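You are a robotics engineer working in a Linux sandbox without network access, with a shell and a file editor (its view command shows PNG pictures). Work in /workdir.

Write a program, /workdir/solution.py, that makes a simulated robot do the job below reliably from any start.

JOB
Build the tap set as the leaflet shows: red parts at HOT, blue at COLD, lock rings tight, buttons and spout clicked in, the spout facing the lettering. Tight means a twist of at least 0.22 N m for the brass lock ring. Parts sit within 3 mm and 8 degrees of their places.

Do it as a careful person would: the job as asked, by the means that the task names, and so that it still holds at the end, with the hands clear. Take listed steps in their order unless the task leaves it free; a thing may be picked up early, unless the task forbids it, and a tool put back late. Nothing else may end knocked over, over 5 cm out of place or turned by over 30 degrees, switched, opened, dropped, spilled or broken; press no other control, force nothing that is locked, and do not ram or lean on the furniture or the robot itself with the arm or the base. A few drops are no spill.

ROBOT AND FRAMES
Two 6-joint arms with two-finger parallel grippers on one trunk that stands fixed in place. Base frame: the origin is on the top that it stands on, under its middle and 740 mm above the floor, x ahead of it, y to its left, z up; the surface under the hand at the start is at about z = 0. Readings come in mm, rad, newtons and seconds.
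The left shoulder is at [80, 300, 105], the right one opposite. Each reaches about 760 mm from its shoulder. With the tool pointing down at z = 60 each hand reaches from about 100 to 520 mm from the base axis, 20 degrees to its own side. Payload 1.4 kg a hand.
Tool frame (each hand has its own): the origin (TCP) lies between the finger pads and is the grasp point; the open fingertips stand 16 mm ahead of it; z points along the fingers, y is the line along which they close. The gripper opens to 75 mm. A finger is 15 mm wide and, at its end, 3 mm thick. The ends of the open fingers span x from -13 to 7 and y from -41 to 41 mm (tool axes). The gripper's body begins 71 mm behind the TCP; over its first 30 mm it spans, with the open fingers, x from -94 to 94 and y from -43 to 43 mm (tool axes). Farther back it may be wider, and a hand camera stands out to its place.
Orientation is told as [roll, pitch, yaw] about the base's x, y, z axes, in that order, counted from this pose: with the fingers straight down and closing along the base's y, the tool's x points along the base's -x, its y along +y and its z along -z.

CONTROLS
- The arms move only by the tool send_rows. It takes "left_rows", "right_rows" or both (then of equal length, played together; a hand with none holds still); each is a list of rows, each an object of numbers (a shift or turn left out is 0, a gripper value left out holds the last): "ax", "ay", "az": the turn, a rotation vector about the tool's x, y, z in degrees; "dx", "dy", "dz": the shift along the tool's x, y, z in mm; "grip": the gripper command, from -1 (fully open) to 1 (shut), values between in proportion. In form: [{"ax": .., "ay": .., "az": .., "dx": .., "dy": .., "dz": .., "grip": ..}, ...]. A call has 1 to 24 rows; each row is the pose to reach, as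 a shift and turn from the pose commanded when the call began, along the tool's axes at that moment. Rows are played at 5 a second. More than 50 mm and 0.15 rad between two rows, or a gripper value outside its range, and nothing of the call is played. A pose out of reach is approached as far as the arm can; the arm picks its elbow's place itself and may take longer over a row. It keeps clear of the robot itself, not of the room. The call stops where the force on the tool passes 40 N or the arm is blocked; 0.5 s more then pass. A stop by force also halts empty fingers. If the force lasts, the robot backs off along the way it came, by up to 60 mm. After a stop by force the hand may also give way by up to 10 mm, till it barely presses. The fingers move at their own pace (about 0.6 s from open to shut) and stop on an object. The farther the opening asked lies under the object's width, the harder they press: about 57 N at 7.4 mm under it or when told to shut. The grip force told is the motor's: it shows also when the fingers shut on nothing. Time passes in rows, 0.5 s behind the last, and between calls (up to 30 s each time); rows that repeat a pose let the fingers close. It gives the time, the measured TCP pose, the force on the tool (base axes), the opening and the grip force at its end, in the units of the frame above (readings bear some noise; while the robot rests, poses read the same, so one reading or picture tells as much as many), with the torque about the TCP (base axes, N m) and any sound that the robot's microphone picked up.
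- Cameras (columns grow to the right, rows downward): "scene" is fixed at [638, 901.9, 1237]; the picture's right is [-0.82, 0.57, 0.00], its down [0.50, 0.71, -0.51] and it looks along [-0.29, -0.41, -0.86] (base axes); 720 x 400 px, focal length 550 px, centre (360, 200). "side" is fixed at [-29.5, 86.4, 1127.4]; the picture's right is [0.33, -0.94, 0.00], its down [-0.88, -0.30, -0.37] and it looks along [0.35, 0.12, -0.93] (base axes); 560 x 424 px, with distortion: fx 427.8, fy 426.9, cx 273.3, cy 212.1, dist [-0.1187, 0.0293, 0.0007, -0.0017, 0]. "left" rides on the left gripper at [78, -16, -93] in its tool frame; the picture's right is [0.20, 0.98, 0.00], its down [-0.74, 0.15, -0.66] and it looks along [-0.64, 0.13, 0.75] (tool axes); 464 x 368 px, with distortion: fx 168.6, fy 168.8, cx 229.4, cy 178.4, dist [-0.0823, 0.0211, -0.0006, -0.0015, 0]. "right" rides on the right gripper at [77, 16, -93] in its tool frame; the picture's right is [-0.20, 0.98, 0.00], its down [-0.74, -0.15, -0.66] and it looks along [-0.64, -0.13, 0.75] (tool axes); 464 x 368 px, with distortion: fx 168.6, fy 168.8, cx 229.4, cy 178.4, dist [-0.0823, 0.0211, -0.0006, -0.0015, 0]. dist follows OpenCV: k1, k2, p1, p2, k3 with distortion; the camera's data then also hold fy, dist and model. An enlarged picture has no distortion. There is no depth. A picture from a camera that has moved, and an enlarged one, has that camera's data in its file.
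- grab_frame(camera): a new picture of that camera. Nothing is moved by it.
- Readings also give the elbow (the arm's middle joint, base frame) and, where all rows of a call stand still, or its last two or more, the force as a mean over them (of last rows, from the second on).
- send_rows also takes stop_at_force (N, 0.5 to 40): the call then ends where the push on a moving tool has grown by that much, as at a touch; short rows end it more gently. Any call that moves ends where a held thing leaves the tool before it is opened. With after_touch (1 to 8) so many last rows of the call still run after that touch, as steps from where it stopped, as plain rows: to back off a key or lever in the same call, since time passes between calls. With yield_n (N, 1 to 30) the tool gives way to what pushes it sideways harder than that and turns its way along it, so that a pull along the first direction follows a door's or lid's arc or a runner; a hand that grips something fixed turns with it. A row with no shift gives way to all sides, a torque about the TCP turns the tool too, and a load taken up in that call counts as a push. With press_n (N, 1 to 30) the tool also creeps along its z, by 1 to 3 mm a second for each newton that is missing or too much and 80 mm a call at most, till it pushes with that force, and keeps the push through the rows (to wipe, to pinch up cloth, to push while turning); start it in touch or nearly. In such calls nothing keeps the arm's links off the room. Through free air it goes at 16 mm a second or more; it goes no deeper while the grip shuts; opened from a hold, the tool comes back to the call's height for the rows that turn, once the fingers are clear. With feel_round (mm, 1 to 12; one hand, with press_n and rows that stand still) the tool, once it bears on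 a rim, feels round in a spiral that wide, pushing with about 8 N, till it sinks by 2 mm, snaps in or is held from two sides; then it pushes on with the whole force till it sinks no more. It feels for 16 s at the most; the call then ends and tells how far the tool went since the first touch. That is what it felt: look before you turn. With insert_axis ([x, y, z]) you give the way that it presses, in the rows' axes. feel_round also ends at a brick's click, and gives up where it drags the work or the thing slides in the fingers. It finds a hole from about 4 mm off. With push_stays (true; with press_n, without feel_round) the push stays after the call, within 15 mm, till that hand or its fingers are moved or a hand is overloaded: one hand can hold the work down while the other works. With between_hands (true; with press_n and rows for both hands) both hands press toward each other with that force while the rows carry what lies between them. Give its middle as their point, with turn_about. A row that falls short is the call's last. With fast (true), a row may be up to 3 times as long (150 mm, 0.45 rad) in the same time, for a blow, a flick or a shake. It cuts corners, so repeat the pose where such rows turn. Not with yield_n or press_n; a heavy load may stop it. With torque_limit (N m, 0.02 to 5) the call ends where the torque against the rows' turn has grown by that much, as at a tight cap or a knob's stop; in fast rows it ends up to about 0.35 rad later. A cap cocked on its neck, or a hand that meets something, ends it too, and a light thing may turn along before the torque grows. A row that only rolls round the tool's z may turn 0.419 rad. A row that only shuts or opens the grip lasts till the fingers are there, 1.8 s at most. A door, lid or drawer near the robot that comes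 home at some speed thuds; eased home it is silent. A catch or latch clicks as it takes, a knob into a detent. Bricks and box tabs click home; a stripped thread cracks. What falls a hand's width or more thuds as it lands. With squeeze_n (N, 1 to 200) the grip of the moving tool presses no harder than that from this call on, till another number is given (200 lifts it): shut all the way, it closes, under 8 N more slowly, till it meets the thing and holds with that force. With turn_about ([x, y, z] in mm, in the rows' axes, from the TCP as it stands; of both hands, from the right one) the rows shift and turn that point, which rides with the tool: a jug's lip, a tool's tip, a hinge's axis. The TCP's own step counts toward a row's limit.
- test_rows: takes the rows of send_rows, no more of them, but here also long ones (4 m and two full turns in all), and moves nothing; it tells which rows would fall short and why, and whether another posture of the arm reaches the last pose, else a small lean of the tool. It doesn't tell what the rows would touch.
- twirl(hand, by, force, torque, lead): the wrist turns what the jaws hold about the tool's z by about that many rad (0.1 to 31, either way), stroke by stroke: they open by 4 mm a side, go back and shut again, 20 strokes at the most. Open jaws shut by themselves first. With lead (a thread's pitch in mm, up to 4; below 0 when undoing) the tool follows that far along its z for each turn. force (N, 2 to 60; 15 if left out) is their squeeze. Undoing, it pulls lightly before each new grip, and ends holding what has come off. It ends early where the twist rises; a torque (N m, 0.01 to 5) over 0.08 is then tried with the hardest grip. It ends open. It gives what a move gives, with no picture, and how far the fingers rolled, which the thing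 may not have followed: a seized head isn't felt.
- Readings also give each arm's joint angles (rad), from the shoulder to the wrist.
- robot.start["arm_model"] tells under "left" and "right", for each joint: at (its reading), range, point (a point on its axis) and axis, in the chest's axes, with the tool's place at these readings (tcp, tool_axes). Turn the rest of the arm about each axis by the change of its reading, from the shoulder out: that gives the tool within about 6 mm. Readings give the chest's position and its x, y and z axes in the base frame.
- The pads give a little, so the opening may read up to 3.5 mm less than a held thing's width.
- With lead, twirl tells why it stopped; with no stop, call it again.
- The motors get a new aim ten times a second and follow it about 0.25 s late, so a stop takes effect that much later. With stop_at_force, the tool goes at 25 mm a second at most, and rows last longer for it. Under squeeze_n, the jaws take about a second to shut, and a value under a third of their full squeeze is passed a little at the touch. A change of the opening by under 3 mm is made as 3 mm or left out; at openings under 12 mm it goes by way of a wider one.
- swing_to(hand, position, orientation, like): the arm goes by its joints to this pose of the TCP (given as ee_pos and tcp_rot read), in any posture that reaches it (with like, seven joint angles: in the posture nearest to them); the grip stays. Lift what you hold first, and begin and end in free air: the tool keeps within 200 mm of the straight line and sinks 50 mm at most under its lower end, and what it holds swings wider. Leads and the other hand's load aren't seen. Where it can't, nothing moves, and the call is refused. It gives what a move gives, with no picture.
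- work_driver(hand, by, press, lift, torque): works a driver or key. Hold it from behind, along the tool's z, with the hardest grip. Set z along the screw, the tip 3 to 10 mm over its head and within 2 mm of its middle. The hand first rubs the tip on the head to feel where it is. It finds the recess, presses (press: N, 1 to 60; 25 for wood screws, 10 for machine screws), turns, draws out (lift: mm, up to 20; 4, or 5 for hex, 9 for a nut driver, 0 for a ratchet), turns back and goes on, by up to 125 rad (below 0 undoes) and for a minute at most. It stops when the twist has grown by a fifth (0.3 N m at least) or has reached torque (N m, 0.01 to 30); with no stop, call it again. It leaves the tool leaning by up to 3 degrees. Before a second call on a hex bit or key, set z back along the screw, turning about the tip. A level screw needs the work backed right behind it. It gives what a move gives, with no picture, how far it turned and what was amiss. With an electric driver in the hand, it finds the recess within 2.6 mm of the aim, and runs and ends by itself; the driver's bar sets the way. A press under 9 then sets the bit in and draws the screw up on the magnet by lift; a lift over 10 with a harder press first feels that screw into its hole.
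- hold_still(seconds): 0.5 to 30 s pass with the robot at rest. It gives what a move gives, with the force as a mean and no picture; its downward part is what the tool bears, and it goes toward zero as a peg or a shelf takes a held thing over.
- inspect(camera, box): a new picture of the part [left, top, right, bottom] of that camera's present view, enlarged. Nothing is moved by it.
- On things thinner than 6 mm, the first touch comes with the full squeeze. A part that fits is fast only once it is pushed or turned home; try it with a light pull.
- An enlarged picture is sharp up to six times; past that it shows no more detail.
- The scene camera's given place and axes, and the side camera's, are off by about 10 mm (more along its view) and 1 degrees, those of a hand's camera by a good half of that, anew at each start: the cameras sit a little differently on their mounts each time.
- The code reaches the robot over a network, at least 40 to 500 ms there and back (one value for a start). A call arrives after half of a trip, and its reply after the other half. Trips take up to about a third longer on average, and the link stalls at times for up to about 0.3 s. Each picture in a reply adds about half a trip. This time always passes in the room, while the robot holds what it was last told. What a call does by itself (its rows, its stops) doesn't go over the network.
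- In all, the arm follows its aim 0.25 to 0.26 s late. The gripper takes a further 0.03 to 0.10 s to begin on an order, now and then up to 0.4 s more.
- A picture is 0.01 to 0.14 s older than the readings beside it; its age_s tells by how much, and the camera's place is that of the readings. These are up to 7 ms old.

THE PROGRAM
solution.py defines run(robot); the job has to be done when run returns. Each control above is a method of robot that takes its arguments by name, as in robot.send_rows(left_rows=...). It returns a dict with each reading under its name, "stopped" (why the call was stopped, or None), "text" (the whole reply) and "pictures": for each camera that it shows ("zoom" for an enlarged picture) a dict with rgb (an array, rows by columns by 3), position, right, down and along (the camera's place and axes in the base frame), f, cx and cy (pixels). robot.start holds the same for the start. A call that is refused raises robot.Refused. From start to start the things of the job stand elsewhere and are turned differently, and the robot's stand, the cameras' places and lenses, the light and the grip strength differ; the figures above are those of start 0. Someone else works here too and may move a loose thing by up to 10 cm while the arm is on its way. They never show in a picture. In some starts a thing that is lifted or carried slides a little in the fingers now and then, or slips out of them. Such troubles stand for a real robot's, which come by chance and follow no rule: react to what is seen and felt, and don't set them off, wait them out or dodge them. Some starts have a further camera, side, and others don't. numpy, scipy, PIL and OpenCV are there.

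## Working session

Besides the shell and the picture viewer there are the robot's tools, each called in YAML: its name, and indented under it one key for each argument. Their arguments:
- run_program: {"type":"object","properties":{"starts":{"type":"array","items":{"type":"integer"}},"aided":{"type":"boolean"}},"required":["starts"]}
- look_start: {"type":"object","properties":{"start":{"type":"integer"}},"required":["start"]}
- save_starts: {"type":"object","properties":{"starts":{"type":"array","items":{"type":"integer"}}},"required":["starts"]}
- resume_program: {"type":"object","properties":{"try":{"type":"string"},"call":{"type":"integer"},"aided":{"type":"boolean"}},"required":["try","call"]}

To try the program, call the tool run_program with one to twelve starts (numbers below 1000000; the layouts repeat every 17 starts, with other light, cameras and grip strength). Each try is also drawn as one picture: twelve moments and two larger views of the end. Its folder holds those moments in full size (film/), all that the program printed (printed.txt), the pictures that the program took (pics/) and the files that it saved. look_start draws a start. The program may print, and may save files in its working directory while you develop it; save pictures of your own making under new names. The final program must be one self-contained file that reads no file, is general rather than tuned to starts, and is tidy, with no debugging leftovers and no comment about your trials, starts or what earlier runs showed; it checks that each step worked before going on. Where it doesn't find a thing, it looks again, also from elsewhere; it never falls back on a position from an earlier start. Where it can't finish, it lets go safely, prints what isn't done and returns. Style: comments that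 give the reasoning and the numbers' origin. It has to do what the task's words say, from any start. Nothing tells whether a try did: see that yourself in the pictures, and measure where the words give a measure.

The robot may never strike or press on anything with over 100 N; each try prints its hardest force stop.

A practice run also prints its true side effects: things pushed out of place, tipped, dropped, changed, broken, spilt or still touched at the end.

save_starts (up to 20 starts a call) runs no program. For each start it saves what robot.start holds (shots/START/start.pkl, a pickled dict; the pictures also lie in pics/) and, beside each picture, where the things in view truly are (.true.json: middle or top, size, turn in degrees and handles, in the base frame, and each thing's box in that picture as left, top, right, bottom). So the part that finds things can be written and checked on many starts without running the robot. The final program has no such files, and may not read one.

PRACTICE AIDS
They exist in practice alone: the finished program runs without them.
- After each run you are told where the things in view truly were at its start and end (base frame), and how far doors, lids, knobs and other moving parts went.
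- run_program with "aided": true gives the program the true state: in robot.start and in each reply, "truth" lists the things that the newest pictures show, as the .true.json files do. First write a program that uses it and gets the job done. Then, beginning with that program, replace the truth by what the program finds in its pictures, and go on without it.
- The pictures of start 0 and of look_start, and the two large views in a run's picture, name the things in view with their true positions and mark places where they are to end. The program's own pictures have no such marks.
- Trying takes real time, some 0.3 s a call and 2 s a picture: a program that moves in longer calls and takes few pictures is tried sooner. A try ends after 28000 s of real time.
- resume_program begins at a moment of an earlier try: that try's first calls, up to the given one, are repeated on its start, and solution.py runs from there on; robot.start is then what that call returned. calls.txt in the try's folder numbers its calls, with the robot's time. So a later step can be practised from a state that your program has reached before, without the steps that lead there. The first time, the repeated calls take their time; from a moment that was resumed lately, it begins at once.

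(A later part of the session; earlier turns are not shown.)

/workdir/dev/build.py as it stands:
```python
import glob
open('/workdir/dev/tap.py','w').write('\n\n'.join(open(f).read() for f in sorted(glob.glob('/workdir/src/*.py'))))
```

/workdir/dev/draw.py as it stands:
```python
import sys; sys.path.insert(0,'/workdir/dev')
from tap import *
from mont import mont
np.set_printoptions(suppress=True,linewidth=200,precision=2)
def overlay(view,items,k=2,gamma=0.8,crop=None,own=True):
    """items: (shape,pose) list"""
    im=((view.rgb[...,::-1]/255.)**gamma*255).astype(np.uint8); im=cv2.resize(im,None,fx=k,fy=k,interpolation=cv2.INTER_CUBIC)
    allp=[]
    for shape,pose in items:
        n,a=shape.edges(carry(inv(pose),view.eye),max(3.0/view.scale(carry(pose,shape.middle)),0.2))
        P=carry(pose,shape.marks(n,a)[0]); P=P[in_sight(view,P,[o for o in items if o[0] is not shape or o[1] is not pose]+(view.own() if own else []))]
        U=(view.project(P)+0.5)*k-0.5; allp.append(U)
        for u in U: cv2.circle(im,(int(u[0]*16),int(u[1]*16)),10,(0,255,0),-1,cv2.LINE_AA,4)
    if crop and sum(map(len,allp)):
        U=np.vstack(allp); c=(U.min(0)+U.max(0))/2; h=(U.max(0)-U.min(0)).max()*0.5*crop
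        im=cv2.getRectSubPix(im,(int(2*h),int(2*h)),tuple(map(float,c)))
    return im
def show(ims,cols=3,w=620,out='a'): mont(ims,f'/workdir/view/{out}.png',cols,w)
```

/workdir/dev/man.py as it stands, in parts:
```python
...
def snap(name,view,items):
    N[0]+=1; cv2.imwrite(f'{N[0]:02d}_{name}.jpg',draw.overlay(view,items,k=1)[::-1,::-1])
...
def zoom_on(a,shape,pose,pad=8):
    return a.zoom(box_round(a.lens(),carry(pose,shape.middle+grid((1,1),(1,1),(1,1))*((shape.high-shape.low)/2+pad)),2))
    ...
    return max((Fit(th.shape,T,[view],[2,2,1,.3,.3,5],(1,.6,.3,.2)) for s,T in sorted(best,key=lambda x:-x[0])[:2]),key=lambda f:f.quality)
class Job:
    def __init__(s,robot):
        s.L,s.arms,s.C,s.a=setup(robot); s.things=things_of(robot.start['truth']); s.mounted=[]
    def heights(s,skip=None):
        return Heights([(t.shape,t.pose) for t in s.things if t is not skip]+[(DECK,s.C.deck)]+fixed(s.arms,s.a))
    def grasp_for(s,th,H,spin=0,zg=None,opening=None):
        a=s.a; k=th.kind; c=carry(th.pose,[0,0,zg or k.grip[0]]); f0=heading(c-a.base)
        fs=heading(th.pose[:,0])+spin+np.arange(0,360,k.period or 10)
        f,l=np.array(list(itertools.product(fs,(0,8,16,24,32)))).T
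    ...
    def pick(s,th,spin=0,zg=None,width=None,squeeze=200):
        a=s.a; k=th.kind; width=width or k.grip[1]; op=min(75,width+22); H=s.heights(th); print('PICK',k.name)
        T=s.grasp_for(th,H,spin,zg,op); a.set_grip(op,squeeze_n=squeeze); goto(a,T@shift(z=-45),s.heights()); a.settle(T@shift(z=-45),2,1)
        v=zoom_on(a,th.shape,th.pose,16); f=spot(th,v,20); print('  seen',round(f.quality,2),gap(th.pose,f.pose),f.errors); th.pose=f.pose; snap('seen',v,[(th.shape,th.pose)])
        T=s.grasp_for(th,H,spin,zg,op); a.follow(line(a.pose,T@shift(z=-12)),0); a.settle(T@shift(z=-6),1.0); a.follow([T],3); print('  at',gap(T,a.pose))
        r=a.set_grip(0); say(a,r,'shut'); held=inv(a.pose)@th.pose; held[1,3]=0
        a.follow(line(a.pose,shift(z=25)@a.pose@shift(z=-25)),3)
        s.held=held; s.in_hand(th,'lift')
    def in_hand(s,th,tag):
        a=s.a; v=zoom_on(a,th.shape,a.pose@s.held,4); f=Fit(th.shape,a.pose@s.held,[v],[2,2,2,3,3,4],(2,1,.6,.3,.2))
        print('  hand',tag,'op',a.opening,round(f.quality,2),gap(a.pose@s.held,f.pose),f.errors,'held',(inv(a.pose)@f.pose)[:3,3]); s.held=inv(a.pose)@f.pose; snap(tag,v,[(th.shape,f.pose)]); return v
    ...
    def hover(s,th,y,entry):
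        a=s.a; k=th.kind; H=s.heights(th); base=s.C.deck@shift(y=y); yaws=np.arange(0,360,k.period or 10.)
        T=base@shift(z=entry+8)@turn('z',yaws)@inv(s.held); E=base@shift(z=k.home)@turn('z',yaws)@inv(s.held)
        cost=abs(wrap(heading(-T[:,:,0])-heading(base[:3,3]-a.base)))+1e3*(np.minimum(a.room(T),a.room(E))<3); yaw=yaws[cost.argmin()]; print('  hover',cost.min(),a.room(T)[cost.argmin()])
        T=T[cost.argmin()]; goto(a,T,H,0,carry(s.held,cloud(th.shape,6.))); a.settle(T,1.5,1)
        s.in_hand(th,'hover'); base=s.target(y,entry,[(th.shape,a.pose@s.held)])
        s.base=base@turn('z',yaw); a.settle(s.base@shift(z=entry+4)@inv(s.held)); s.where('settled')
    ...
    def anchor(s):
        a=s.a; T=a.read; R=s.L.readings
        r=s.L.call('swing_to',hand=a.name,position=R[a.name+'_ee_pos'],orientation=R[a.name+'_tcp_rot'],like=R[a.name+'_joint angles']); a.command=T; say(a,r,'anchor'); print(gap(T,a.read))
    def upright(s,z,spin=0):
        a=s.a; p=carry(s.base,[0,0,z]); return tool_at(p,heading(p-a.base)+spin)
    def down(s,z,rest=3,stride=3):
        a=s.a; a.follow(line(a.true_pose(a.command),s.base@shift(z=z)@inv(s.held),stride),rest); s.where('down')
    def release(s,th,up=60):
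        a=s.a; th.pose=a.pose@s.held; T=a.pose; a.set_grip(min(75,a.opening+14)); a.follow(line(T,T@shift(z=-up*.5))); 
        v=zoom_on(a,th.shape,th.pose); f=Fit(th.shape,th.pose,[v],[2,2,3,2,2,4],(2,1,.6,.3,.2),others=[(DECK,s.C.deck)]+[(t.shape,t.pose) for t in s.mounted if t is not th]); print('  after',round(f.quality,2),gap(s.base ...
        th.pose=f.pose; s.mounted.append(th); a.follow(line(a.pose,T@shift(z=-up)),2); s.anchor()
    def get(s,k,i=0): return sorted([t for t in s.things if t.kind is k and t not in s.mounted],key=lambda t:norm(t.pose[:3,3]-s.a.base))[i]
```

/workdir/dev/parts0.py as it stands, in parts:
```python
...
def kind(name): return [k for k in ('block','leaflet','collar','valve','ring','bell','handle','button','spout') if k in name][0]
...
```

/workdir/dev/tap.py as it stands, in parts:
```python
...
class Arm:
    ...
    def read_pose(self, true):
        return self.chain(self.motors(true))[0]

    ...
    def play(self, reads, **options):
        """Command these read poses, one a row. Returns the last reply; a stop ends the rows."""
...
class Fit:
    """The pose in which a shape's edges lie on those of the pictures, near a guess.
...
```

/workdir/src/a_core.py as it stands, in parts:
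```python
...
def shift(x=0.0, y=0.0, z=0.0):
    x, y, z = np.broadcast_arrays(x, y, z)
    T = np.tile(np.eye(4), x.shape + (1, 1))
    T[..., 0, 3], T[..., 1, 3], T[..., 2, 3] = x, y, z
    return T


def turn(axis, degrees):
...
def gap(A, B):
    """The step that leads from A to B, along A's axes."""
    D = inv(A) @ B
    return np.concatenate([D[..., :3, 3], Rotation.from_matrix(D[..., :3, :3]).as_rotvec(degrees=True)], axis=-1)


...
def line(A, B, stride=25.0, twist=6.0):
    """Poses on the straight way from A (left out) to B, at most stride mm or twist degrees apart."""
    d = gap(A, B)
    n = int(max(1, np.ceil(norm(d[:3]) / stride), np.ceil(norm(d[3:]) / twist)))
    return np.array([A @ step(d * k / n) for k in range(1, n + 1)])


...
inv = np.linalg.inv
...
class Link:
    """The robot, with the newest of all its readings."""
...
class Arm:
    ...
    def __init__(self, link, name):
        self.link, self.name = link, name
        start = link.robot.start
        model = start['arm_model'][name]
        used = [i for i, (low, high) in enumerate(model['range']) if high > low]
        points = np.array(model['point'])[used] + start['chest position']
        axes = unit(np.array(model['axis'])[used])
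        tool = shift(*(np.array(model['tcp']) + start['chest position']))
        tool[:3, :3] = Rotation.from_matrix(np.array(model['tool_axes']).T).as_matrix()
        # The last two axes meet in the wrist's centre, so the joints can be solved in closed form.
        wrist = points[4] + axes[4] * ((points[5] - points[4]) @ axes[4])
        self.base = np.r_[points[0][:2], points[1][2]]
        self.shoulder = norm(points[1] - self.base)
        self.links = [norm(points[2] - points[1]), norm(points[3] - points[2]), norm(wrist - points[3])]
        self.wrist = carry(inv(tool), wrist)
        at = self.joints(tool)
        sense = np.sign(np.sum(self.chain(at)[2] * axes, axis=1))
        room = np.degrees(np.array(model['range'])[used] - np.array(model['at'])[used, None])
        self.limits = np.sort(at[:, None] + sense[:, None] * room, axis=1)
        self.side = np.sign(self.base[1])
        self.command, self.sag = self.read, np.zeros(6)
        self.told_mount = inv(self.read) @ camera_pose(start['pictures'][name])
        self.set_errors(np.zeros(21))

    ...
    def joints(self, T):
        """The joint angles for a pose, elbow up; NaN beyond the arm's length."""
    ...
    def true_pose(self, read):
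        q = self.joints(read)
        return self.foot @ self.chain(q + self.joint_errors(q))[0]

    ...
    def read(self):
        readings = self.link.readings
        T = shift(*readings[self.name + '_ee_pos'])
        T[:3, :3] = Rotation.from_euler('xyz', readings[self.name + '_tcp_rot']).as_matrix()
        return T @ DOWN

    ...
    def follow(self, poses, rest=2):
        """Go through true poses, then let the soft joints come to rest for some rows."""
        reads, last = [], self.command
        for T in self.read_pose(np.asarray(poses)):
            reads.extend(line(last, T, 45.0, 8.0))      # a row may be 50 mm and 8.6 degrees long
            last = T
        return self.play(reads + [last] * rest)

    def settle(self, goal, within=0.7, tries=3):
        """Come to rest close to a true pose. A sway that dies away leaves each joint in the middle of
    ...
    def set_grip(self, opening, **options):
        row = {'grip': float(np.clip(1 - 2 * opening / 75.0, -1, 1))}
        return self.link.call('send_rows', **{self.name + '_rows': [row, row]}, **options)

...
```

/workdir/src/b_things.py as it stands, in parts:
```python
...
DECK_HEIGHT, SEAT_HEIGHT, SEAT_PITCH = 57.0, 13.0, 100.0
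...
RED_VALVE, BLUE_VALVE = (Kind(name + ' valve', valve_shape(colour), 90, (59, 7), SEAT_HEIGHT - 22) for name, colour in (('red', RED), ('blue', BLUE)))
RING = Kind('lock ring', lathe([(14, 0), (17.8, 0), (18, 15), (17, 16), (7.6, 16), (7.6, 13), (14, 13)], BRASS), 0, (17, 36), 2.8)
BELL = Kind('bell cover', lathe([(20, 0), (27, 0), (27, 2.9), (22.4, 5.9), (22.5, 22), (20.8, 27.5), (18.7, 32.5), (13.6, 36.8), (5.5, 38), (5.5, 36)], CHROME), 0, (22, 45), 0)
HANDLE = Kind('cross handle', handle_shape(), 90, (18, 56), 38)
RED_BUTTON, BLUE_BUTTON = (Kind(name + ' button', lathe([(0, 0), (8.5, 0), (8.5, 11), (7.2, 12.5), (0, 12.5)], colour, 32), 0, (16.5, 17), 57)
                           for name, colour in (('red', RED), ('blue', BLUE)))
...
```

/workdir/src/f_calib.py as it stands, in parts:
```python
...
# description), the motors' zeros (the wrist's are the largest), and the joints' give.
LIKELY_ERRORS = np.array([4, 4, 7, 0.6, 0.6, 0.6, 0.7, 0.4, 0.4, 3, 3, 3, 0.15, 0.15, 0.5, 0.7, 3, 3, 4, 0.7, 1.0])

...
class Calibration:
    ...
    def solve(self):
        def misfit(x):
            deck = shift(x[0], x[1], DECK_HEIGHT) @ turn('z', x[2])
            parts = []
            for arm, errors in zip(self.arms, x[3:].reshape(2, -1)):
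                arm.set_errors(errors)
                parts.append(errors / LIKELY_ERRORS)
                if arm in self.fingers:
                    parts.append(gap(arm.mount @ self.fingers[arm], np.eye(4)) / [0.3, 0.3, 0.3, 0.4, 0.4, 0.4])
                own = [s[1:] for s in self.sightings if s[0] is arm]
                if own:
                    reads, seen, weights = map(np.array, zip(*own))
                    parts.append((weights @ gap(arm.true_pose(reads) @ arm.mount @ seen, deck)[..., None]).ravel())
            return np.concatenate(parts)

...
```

View /workdir/view/a.png

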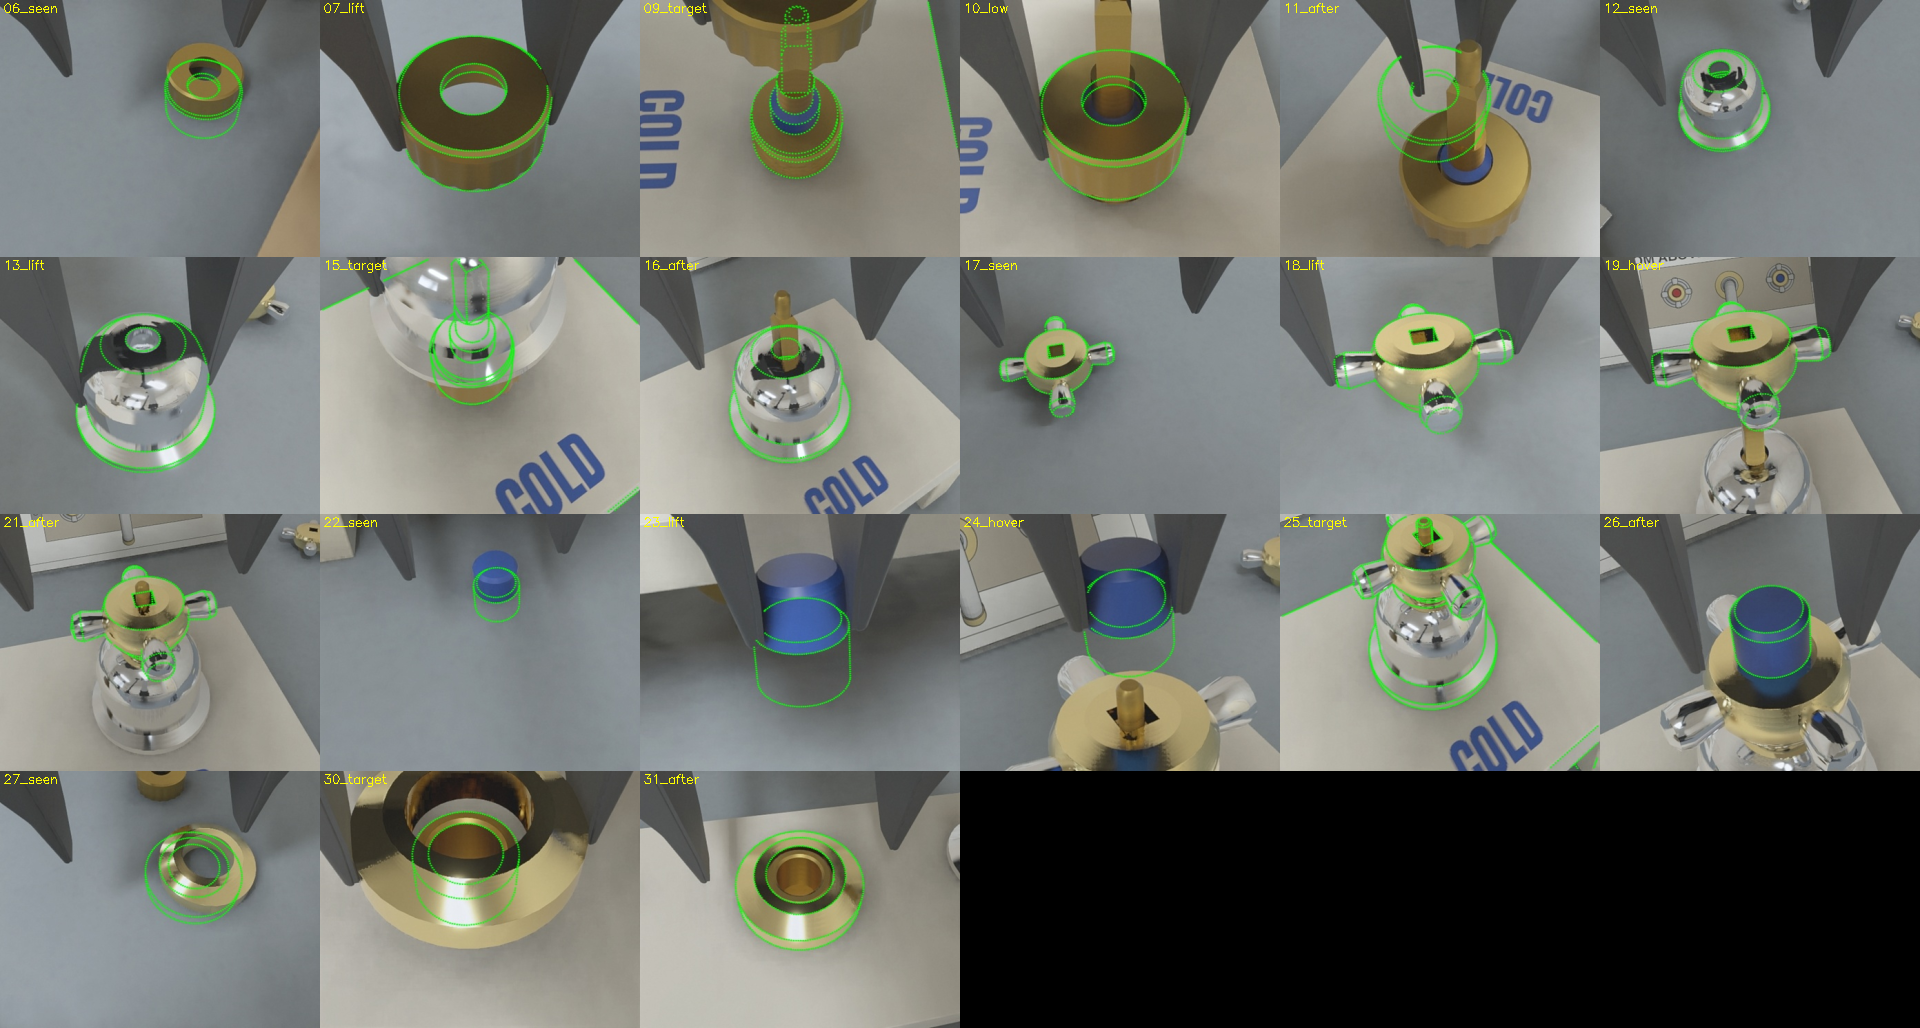

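```bash
cd /workdir && python3 - <<'E'
s=open('src/f_calib.py').read()
s=s.replace("0.5, 0.7, 3, 3, 4, 0.7, 1.0])","0.5, 0.7, 30, 30, 10, 0.7, 1.0])")
s=s.replace('''                parts.append(errors / LIKELY_ERRORS)
''','''                # However the motors are off, the fingertips start within some millimetres of their reading.
                parts += [errors / LIKELY_ERRORS, gap(arm.first, arm.true_pose(arm.first))[:3] / 5]
''')
open('src/f_calib.py','w').write(s)
s=open('src/a_core.py').read()
s=s.replace("self.command, self.sag = self.read, np.zeros(6)","self.first, self.command, self.sag = self.read, self.read, np.zeros(6)")
open('src/a_core.py','w').write(s)
s=open('dev/man.py').read()
s=s.replace("class Job:",'''_call=Link.call
def call(self,control,**kw):
    r=_call(self,control,**kw)
    if control not in ('inspect','grab_frame'):
        odd={k:v for k,v in r.items() if not k.startswith(('left','right','chest','clock','text','pictures','truth')) and v is not None}
        if odd: print('   >>',control,odd)
    return r
Link.call=call
class Job:''')
open('dev/man.py','w').write(s)
s=open('src/b_things.py').read()
s=s.replace("(17, 36), 2.8)","(17, 36), 7)").replace("(16.5, 17), 57)","(16.5, 17), 60)")
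open('src/b_things.py','w').write(s)
E
python3 dev/build.py
cat > solution.py <<'E'
import sys; sys.path.insert(0,'/workdir/dev')
from man import *
def run(robot):
    J=Job(robot); a=J.a; y=-100
    th=J.get(BLUE_VALVE); J.pick(th); J.hover(th,y,SEAT_HEIGHT); J.down(SEAT_HEIGHT-5); J.down(th.kind.home-3); J.release(th)
    th=J.get(RING,1); J.pick(th); J.hover(th,y,67); J.down(50); J.down(20); J.down(5); J.in_hand(th,'low')
    a.set_grip(52); T=J.upright(8+15,30); a.follow(line(a.pose,T))
    for i in range(5):
        a.settle(T,1,2); v=zoom_on(a,th.shape,J.base@shift(z=8)); f=Fit(th.shape,J.base@shift(z=8),[v],[1,1,3,1,1,1],(2,1,.6,.3,.2)); snap('ring',v,[(th.shape,f.pose)])
        print('stroke',i,gap(J.base,f.pose),[(t['centre'],t['yaw']) for t in J.L.readings['truth'] if t['name'] in ('brass lock ring','blue valve') and t['centre'][2]>50])
        a.set_grip(0); q0=None
        for k in range(1,13):
            r=a.follow([T@shift(z=2)@turn('z',7.5*k)],2); tq=np.array(r['right_torque']); lag=a.joints(a.command)-a.joints(a.read)
            print('    ',k,tq,np.round(r['right_ft_force'],1),lag,gap(T,a.pose)[[2,5]])
            if abs(tq[2])>.45: break
        a.set_grip(48); a.follow(line(a.pose,T))
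        if abs(tq[2])>.45: break
    J.held=inv(a.pose)@f.pose; J.release(th,70)
E
```

```text
(no output)
```

run_program:
  starts: [4]
  aided: true

```text
start 4: the program crashed; ended at 258 s after 168 calls; force stops 0; side effects: none; picture: runs/019_start4/film.png
truly, at the start (base frame, mm): red valve middle [378.0, 172.0, 38.0], turned -134.0 degrees; silver bell cover middle [155.0, -507.0, 19.0], turned 120.0 degrees; gold cross handle middle [506.0, -594.0, 11.0], turned 55.0 degrees; blue valve middle [252.0, -388.0, 38.0], turned 50.0 degrees; silver bell cover middle [315.0, -556.0, 19.0], turned 134.0 degrees; gold cross handle middle [311.0, -679.0, 11.0], turned -101.0 degrees; gold spout collar middle [177.0, 60.0, 7.0], turned -168.0 degrees; brass lock ring middle [189.0, 136.0, 8.0], turned -95.0 degrees; red button middle [145.0, -206.0, 6.0], turned -70.0 degrees; brass lock ring middle [354.0, 55.0, 8.0], turned -17.0 degrees; blue button middle [253.0, -213.0, 6.0], turned -129.0 degrees; silver spout middle [476.0, 8.0, 14.0], turned 50.0 degrees; tap set leaflet middle [629.0, -317.0, 133.0], turned -89.0 degrees; valve block middle [353.0, -33.0, 13.0], turned -86.0 degrees
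truly, at the end (base frame, mm): red valve middle [378.0, 172.0, 38.0], turned -134.0 degrees; silver bell cover middle [155.0, -507.0, 19.0], turned 120.0 degrees; gold cross handle middle [506.0, -594.0, 11.0], turned 55.0 degrees; blue valve middle [339.0, -400.0, 86.0], turned 90.0 degrees; silver bell cover middle [315.0, -556.0, 19.0], turned 134.0 degrees; gold cross handle middle [311.0, -679.0, 11.0], turned -101.0 degrees; gold spout collar middle [177.0, 60.0, 7.0], turned -168.0 degrees; brass lock ring middle [189.0, 136.0, 8.0], turned -95.0 degrees; red button middle [145.0, -206.0, 6.0], turned -70.0 degrees; brass lock ring middle [339.0, -400.0, 71.0], turned 178.0 degrees; blue button middle [253.0, -213.0, 6.0], turned -129.0 degrees; silver spout middle [476.0, 8.0, 14.0], turned 50.0 degrees; tap set leaflet middle [629.0, -317.0, 133.0], turned -89.0 degrees; valve block middle [353.0, -33.0, 13.0], turned -86.0 degrees
7 -0.3  2.7] [-0.21 -0.09  0.44 -0.52 -0.15  0.54] [ 0.59 74.25]
     11 [0.09 0.2  0.08] [ 3.  -2.1  2.3] [-0.09 -0.31  0.62 -0.68  0.01  0.58] [ 0.86 81.82]
     12 [0.06 0.14 0.09] [ 2.4 -1.3  3.4] [-0.28 -0.29  0.62 -0.68 -0.25  0.4 ] [ 0.92 89.32]
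stroke 4 [-1.09  0.17  6.95 -0.05 -0.38 -0.34] [([339.0, -400.0, 86.0], 90.0), ([339.0, -400.0, 72.0], -91.0)]
     1 [ 0.11 -0.05  0.08] [-1.6  0.1  1.1] [-0.08  0.23  0.   -0.05  0.13  0.52] [0.78 6.9 ]
     2 [ 0.24 -0.06  0.04] [-3.   0.8 -0.4] [-0.19  0.44 -0.27  0.18 -0.    0.59] [ 0.82 14.22]
     3 [-0.07  0.02  0.08] [-1.8  0.4  0.1] [-0.21  0.45 -0.32  0.26 -0.08  0.69] [ 0.96 21.6 ]
     4 [ 0.16 -0.14  0.04] [-1.5  0.   0. ] [-0.18  0.41 -0.2   0.16 -0.15  0.45] [ 0.69 29.37]
     5 [ 0.09 -0.14  0.08] [-0.9  0.2  0. ] [-0.22  0.26 -0.04  0.03 -0.22  0.6 ] [ 0.78 36.68]
     6 [ 0.08 -0.19  0.09] [ 0.3 -2.   1.5] [-0.22 -0.05  0.31 -0.25 -0.19  0.52] [ 0.99 44.26]
     7 [ 0.07 -0.18  0.08] [ 1.2 -0.8  0.9] [-0.23 -0.23  0.51 -0.42 -0.16  0.72] [ 1.08 51.55]
     8 [ 0.   -0.19  0.04] [ 1.7 -0.4  1.1] [-0.14 -0.34  0.57 -0.54 -0.1   0.62] [ 1.33 59.24]
     9 [ 0.03 -0.3   0.07] [ 1.5 -0.4  0.9] [-0.18 -0.41  0.68 -0.61 -0.09  0.95] [ 1.24 66.36]
     10 [0.02 0.04 0.07] [ 2.8 -2.3  1.2] [-0.22 -0.29  0.54 -0.44 -0.18  0.81] [ 1.31 73.96]
     11 [0.09 0.24 0.11] [ 3.3 -1.7  1.8] [-0.2  -0.29  0.53 -0.49 -0.25  0.34] [ 1.37 81.96]
     12 [0.07 0.37 0.14] [ 4.2 -2.9  3.1] [-0.15 -0.08  0.26 -0.29 -0.28  0.28] [ 1.41 89.57]
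  after 0.74 [-1.3   0.18  6.46  0.26 -0.18 -2.39]
Traceback (most recent call last):
  File "solution.py", line 18, in run
    J.held=inv(a.pose)@f.pose; J.release(th,70)
                               ~~~~~~~~~^^^^^^^
  File "/workdir/dev/man.py", line 85, in release
    th.pose=f.pose; s.mounted.append(th); a.follow(line(a.pose,T@shift(z=-up)),2); s.anchor()
                                          ~~~~~~~~^^^^^^^^^^^^^^^^^^^^^^^^^^^^^^^
  File "/workdir/dev/tap.py", line 328, in follow
    return self.play(reads + [last] * rest)
           ~~~~~~~~~^^^^^^^^^^^^^^^^^^^^^^^
  File "/workdir/dev/tap.py", line 319, in play
    raise Trouble('the %s arm stopped: %s' % (self.name, reply['stopped'] or 'out of reach'))
tap.Trouble: the right arm stopped: out of reach
```

```bash
cd /workdir && grep "errors\|stroke\|>>\|seen" runs/019_start4/printed.txt | cut -c1-220; cat runs/019_start4/calls.txt | sed -n '95,99p'
```

```text
errors [ -2.89  -0.62   5.42   0.15  -0.18  -0.03   0.03  -0.14  -0.05  -5.71   2.31  -2.49   0.01   0.     0.03   0.32 -23.98   8.33   2.64   0.14   0.17] deck [ 339.11 -300.89   57.  ] -0.42739294657650473 cost 10.8186
  seen 0.69 [-0.84  1.67  1.52  0.34  0.06 87.07] [0.18 0.05 0.3  0.07 0.16 0.83]
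  seen 0.7 [ 2.86  4.58  4.35  0.98 -0.17  0.82] [0.08 0.13 0.17 0.17 0.18 1.52]
stroke 0 [-0.6   0.15  8.56 -0.08 -0.21  0.26] [([339.0, -400.0, 86.0], 90.0), ([339.0, -400.0, 73.0], -89.0)]
stroke 1 [-0.87  0.19  8.05 -0.01 -0.25  0.22] [([339.0, -400.0, 86.0], 90.0), ([339.0, -400.0, 73.0], -180.0)]
stroke 2 [-0.93 -0.11  8.03 -0.22 -0.14  0.22] [([339.0, -400.0, 86.0], 90.0), ([339.0, -400.0, 73.0], 90.0)]
stroke 3 [-1.33  0.46  7.36 -0.15 -0.34  0.06] [([339.0, -400.0, 86.0], 90.0), ([339.0, -400.0, 72.0], 0.0)]
stroke 4 [-1.09  0.17  6.95 -0.05 -0.38 -0.34] [([339.0, -400.0, 86.0], 90.0), ([339.0, -400.0, 72.0], -91.0)]
95 150.1 s send_rows
96 150.3 s inspect
97 152.2 s send_rows
98 153.5 s send_rows
99 154.8 s send_rows
```

```bash
cd /workdir && sed -i "s/a.follow(line(a.pose,T@shift(z=-up)),2); s.anchor()/a.follow(line(a.pose,T@shift(z=-up*.7)@turn('y',-10)),2); s.anchor()/; s/say(a,r,'anchor'); print(gap(T,a.read))//" dev/man.py && cat > solution.py <<'E'
import sys; sys.path.insert(0,'/workdir/dev')
from man import *
def run(robot):
    J=Job(robot); a=J.a; y=-100
    th=J.get(BLUE_VALVE); J.pick(th); J.hover(th,y,SEAT_HEIGHT); J.down(SEAT_HEIGHT-5); J.down(th.kind.home-3); J.release(th)
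    th=J.get(RING,1); J.pick(th); J.hover(th,y,67); J.down(50); J.down(20); J.down(5); J.in_hand(th,'low')
    a.set_grip(48); T=J.upright(6+15,60); a.follow(line(a.pose,T)); a.settle(T,1,2)
    def look():
        v=zoom_on(a,th.shape,J.base@shift(z=5)); f=Fit(th.shape,J.base@shift(z=5),[v],[1,1,3,1,1,1],(3,2,1,.6,.3,.2))
        print('  ring',gap(J.base,f.pose)[:3],[(t['centre'],t['yaw']) for t in J.L.readings['truth'] if t['name'] in ('brass lock ring','blue valve') and t['centre'][2]>50]); return f
    for i in range(16):
        a.set_grip(0,squeeze_n=12); stop=False
        try: r=a.follow([T@turn('z',7.5*k) for k in range(1,17)],1) if 0 else a.play([a.read_pose(T@turn('z',7.5*k)) for k in list(range(1,17))+[16]],torque_limit=.25)
        except Trouble as e: print(e); stop=True
        print('stroke',i,J.L.readings['right_torque'],J.L.readings['right_grip_force'],gap(T,a.pose))
        if stop: break
        a.set_grip(48); a.follow(line(a.pose,T))
        if i%2: look()
    a.set_grip(48); J.anchor(); look(); T=J.upright(3+15,0); a.follow(line(a.pose,T)); a.settle(T,1,2); a.set_grip(0,squeeze_n=200)
    for k in range(1,16):
        r=a.follow([T@turn('z',1.5*k)],2); print('    ',k,r['right_torque'],r['right_ft_force'],a.joints(a.command)-a.joints(a.read),gap(T,a.pose)[5].round(1))
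        if r['right_torque'][2]>1.3: break
    a.set_grip(48); f=look()
    J.held=inv(a.pose)@f.pose; J.release(th,70)
    th=J.get(BELL,1); J.pick(th); J.hover(th,y,35); J.down(28); J.down(10); J.down(-3); J.release(th,70)
    th=J.get(HANDLE); J.pick(th); J.hover(th,y,67); J.down(60); J.down(50); J.down(33);  J.release(th,60)
    th=J.get(BLUE_BUTTON); J.pick(th); J.hover(th,y,67)
    for z in (64,60,56,52,48,44,40,36): J.down(z); print(J.L.readings['right_ft_force'])
    a.follow(line(a.true_pose(a.command),a.pose)); J.release(th,50)
E
```

```text
(no output)
```

run_program:
  starts: [4]
  aided: true

```text
start 4: the program ran to its end; ended at 441 s after 237 calls; force stops 0; side effects: none; picture: runs/020_start4/film.png
truly, at the start (base frame, mm): red valve middle [378.0, 172.0, 38.0], turned -134.0 degrees; silver bell cover middle [155.0, -507.0, 19.0], turned 120.0 degrees; gold cross handle middle [506.0, -594.0, 11.0], turned 55.0 degrees; blue valve middle [252.0, -388.0, 38.0], turned 50.0 degrees; silver bell cover middle [315.0, -556.0, 19.0], turned 134.0 degrees; gold cross handle middle [311.0, -679.0, 11.0], turned -101.0 degrees; gold spout collar middle [177.0, 60.0, 7.0], turned -168.0 degrees; brass lock ring middle [189.0, 136.0, 8.0], turned -95.0 degrees; red button middle [145.0, -206.0, 6.0], turned -70.0 degrees; brass lock ring middle [354.0, 55.0, 8.0], turned -17.0 degrees; blue button middle [253.0, -213.0, 6.0], turned -129.0 degrees; silver spout middle [476.0, 8.0, 14.0], turned 50.0 degrees; tap set leaflet middle [629.0, -317.0, 133.0], turned -89.0 degrees; valve block middle [353.0, -33.0, 13.0], turned -86.0 degrees
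truly, at the end (base frame, mm): red valve middle [378.0, 172.0, 38.0], turned -134.0 degrees; silver bell cover middle [155.0, -507.0, 19.0], turned 120.0 degrees; gold cross handle middle [506.0, -594.0, 11.0], turned 55.0 degrees; blue valve middle [339.0, -400.0, 86.0], turned 90.0 degrees; silver bell cover middle [338.0, -400.0, 75.0], turned 161.0 degrees; gold cross handle middle [339.0, -400.0, 105.0], turned -90.0 degrees; gold spout collar middle [177.0, 60.0, 7.0], turned -168.0 degrees; brass lock ring middle [189.0, 136.0, 8.0], turned -95.0 degrees; red button middle [145.0, -206.0, 6.0], turned -70.0 degrees; brass lock ring middle [339.0, -400.0, 69.0], turned -124.0 degrees; blue button middle [339.0, -400.0, 122.0], turned -150.0 degrees; silver spout middle [476.0, 8.0, 14.0], turned 50.0 degrees; tap set leaflet middle [629.0, -317.0, 133.0], turned -89.0 degrees; valve block middle [353.0, -33.0, 13.0], turned -86.0 degrees
55  0.04  0.11 -0.12]
   down [-0.04  1.05 12.84  0.45  0.22 -0.03]
   down [ 0.17  1.55  1.46  0.46  0.51 -0.04]
  after 0.59 [ 2.11  1.43  0.03 -1.05 -3.47 -0.37]
PICK cross handle
  grasp -44.50832101577593 16.0 5.237232700528175 18.562407627412032 24.901664203155185
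  seen 0.58 [ 2.09 -3.3   4.53 -0.92 -0.51 88.66] [0.06 0.19 0.17 0.16 0.18 0.15]
  grasp 44.598162421192114 16.0 9.769500650329991 23.09467557721385 24.919632484238424
  at [-1.14 -0.8  -4.71  0.39 -0.25  0.01]
   shut t360 op 55.9 F [-0.9  1.7  1. ] {}
  hand lift op 55.9 0.54 [-0.32  0.12 -0.52  0.57 -0.41  0.6 ] [0.16 0.06 0.1  0.16 0.14 0.13] held [ 6.87  0.11 22.32]
  hover 18.752092708552823 14.840063546079136
  hand hover op 55.9 0.6 [ 0.28 -0.38 -0.06 -0.5  -0.14  0.13] [0.15 0.05 0.1  0.14 0.13 0.12] held [ 6.61 -0.27 22.45]
  target 0.66 [ 0.22  0.68 -0.09 -0.48 -0.01 -0.09] [0.06 0.03 0.09 0.05 0.05 0.07]
   settled [-1.47  0.13 69.65  0.12  0.27  0.21]
   down [-0.88 -0.09 58.67  0.01  0.27  0.18]
   down [-1.25 -0.9  49.   -0.25  0.4   0.1 ]
   down [-0.98 -0.79 39.33 -0.47 -0.33  0.12]
  after 0.58 [-1.48 -1.48 39.59  0.52 -0.37 -0.02]
PICK blue button
  grasp -23.240087959996945 32.0 3.6632813216871902 14.831241819469474 36.64801759199939
  seen 0.73 [-0.96 -0.13  2.2   0.04  0.06  0.87] [0.24 0.35 0.26 0.24 0.25 3.25]
  grasp -22.513798720491742 32.0 5.858598932409304 9.741441412116956 36.50275974409835
  at [-2.12  1.11 -2.06 -0.01 -0.38  0.29]
   shut t407 op 15.8 F [0.7 0.2 0.4] {}
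  hand lift op 15.8 0.77 [ 0.64 -1.22  1.05 -1.41  1.05 -0.45] [0.21 0.32 0.15 0.35 0.35 3.13] held [10.59  0.29 13.56]
  hover 0.856928811281847 36.97137423719198
  hand hover op 15.8 0.74 [ 0.1   0.53 -0.35 -0.06 -0.04  0.06] [0.22 0.33 0.15 0.36 0.38 3.16] held [10.5  -0.12 14.04]
  target 0.56 [-0.42  0.97  0.28 -0.63 -0.05  0.01] [0.05 0.04 0.05 0.03 0.04 0.07]
   settled [ 0.12  0.59 71.36  0.05 -0.01 -0.16]
   down [ 0.31  1.27 66.59  0.19 -0.09 -0.26]
[1.4, -0.2, 2.8]
   down [ 1.07  0.96 62.75  0.34 -0.1  -0.21]
[1.5, 0.3, 2.3]
   down [ 0.93  1.37 61.44  0.52  0.05 -0.33]
[1.5, -0.4, 4.2]
   down [ 0.81  1.45 61.25  0.74  0.23 -0.33]
[0.4, 0.4, 7.6]
   >> send_rows {'heard': 'snap'}
   down [ 0.79  1.46 60.24  0.92  0.38 -0.34]
[-0.2, 0.7, 8.1]
   down [ 0.72  1.54 60.31  1.45  0.81 -0.35]
[-1.4, 0.4, 10.9]
   down [ 0.71  1.71 60.36  1.93  1.31 -0.3 ]
[-3.2, 0.6, 12.7]
   down [ 0.91  1.72 60.28  2.14  1.5  -0.42]
[-4.4, 1.9, 13.9]
  after 0.69 [ 0.78  2.05 60.24 -0.39  0.17 -0.24]
```

```bash
cd /workdir && sed -n '/stroke 0/,/PICK bell/p' runs/020_start4/printed.txt | cut -c1-200
```

```text
stroke 0 [0.05, 0.04, 0.07] 8.3 [  1.42  -1.49   0.61   0.96   0.33 119.06]
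stroke 1 [-0.04, -0.07, 0.03] 11.0 [  0.68   0.43   2.63   0.33   0.8  119.29]
  ring [-1.03 -0.6   7.91] [([339.0, -400.0, 86.0], 90.0), ([339.0, -400.0, 72.0], 27.0)]
stroke 2 [-0.05, -0.11, 0.06] 14.9 [  0.65  -0.01   2.24   0.33   0.49 119.25]
stroke 3 [0.0, -0.08, 0.1] 14.2 [  0.48   0.15   3.21   0.49   0.8  119.13]
  ring [-1.37 -0.49  6.68] [([339.0, -400.0, 86.0], 90.0), ([339.0, -400.0, 71.0], 148.0)]
stroke 4 [-0.03, -0.07, 0.05] 10.8 [  0.41   0.75   2.07   0.22   0.87 119.11]
stroke 5 [-0.05, -0.05, 0.06] 10.7 [  0.53   0.31   2.78   0.24   0.88 118.99]
  ring [-1.33 -0.35  5.49] [([339.0, -400.0, 86.0], 90.0), ([339.0, -400.0, 70.0], -91.0)]
stroke 6 [0.0, 0.07, 0.08] 10.9 [  0.57   0.35   2.68   0.41   0.63 118.96]
stroke 7 [-0.01, 0.12, 0.13] 11.1 [  0.38   0.46   3.02   0.3    0.74 119.23]
  ring [-1.39 -0.49  4.56] [([339.0, -400.0, 86.0], 90.0), ([339.0, -400.0, 69.0], 29.0)]
stroke 8 [-0.04, 0.04, 0.09] 10.9 [  0.63   0.38   2.7    0.17   0.91 119.1 ]
stroke 9 [0.0, 0.18, 0.25] 13.7 [ -0.87   3.42   2.31  -0.27   0.95 117.76]
  ring [-1.36 -0.43  3.79] [([339.0, -400.0, 86.0], 90.0), ([339.0, -400.0, 69.0], -113.0)]
   >> send_rows {'stopped': 'stopped in row 14 (right hand): the torque grew by the amount asked; the commanded pose is now the measured one', 'stopped in row 14 (right hand)': 'the torque grew by the
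the right arm stopped: stopped in row 14 (right hand): the torque grew by the amount asked; the commanded pose is now the measured one
stroke 10 [0.03, -0.06, -0.1] 11.7 [ 0.42 -1.4   2.22  0.77  0.21 87.36]
  ring [ 0.75 -0.48  4.02] [([339.0, -400.0, 86.0], 90.0), ([339.0, -400.0, 69.0], -115.0)]
     1 [-0.02, -0.11, 0.15] [-0.4, -0.1, -0.4] [-0.12  0.01 -0.07  0.02 -0.04  1.4 ] -0.0
     2 [0.21, -0.1, 0.29] [0.0, -0.7, -0.2] [-0.23  0.03 -0.09  0.04 -0.02  2.51] 0.3
     3 [0.2, -0.06, 0.39] [0.0, -1.7, 0.2] [-0.34  0.02 -0.08  0.05 -0.06  3.1 ] 1.1
     4 [0.22, -0.11, 0.47] [-2.1, -0.3, -0.3] [-0.4  -0.07  0.04 -0.06 -0.07  3.4 ] 2.2
     5 [0.19, -0.2, 0.46] [-1.3, -0.3, -0.3] [-0.45 -0.07  0.05 -0.03 -0.13  3.59] 3.5
     6 [0.23, -0.21, 0.52] [-1.3, -0.6, -0.7] [-0.49 -0.18  0.17 -0.14 -0.13  3.91] 4.6
     7 [0.21, -0.16, 0.53] [-1.2, -0.4, -0.2] [-0.49 -0.16  0.15 -0.09 -0.07  4.05] 6.0
     8 [0.18, -0.06, 0.65] [0.2, -1.1, 0.2] [-0.55 -0.15  0.12 -0.05 -0.09  4.4 ] 7.0
     9 [0.17, -0.23, 0.67] [1.5, -0.8, 1.0] [-0.61 -0.17  0.15 -0.04 -0.11  4.76] 8.1
     10 [0.2, -0.25, 0.66] [0.8, 0.0, 0.5] [-0.56 -0.23  0.18 -0.1  -0.08  4.88] 9.6
     11 [0.07, -0.16, 0.65] [2.1, -1.1, 0.8] [-0.59 -0.23  0.2  -0.12 -0.2   4.53] 11.4
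     12 [0.15, -0.2, 0.57] [2.5, -2.2, 2.8] [-0.58 -0.28  0.28 -0.21 -0.29  4.1 ] 13.3
     13 [0.07, -0.14, 0.53] [2.9, -1.7, 0.1] [-0.54 -0.28  0.3  -0.2  -0.24  3.87] 15.1
     14 [0.07, -0.14, 0.49] [2.2, -0.7, 0.7] [-0.48 -0.28  0.33 -0.22 -0.24  3.49] 17.0
     15 [0.11, -0.08, 0.42] [4.7, -1.1, 1.5] [-0.36 -0.32  0.37 -0.25 -0.15  3.06] 19.1
  ring [ 1.2  -0.4   3.31] [([339.0, -400.0, 86.0], 90.0), ([339.0, -400.0, 69.0], -124.0)]
  after 0.76 [ 1.07 -0.59  3.77  0.19 -0.25  1.95]
PICK bell cover
```

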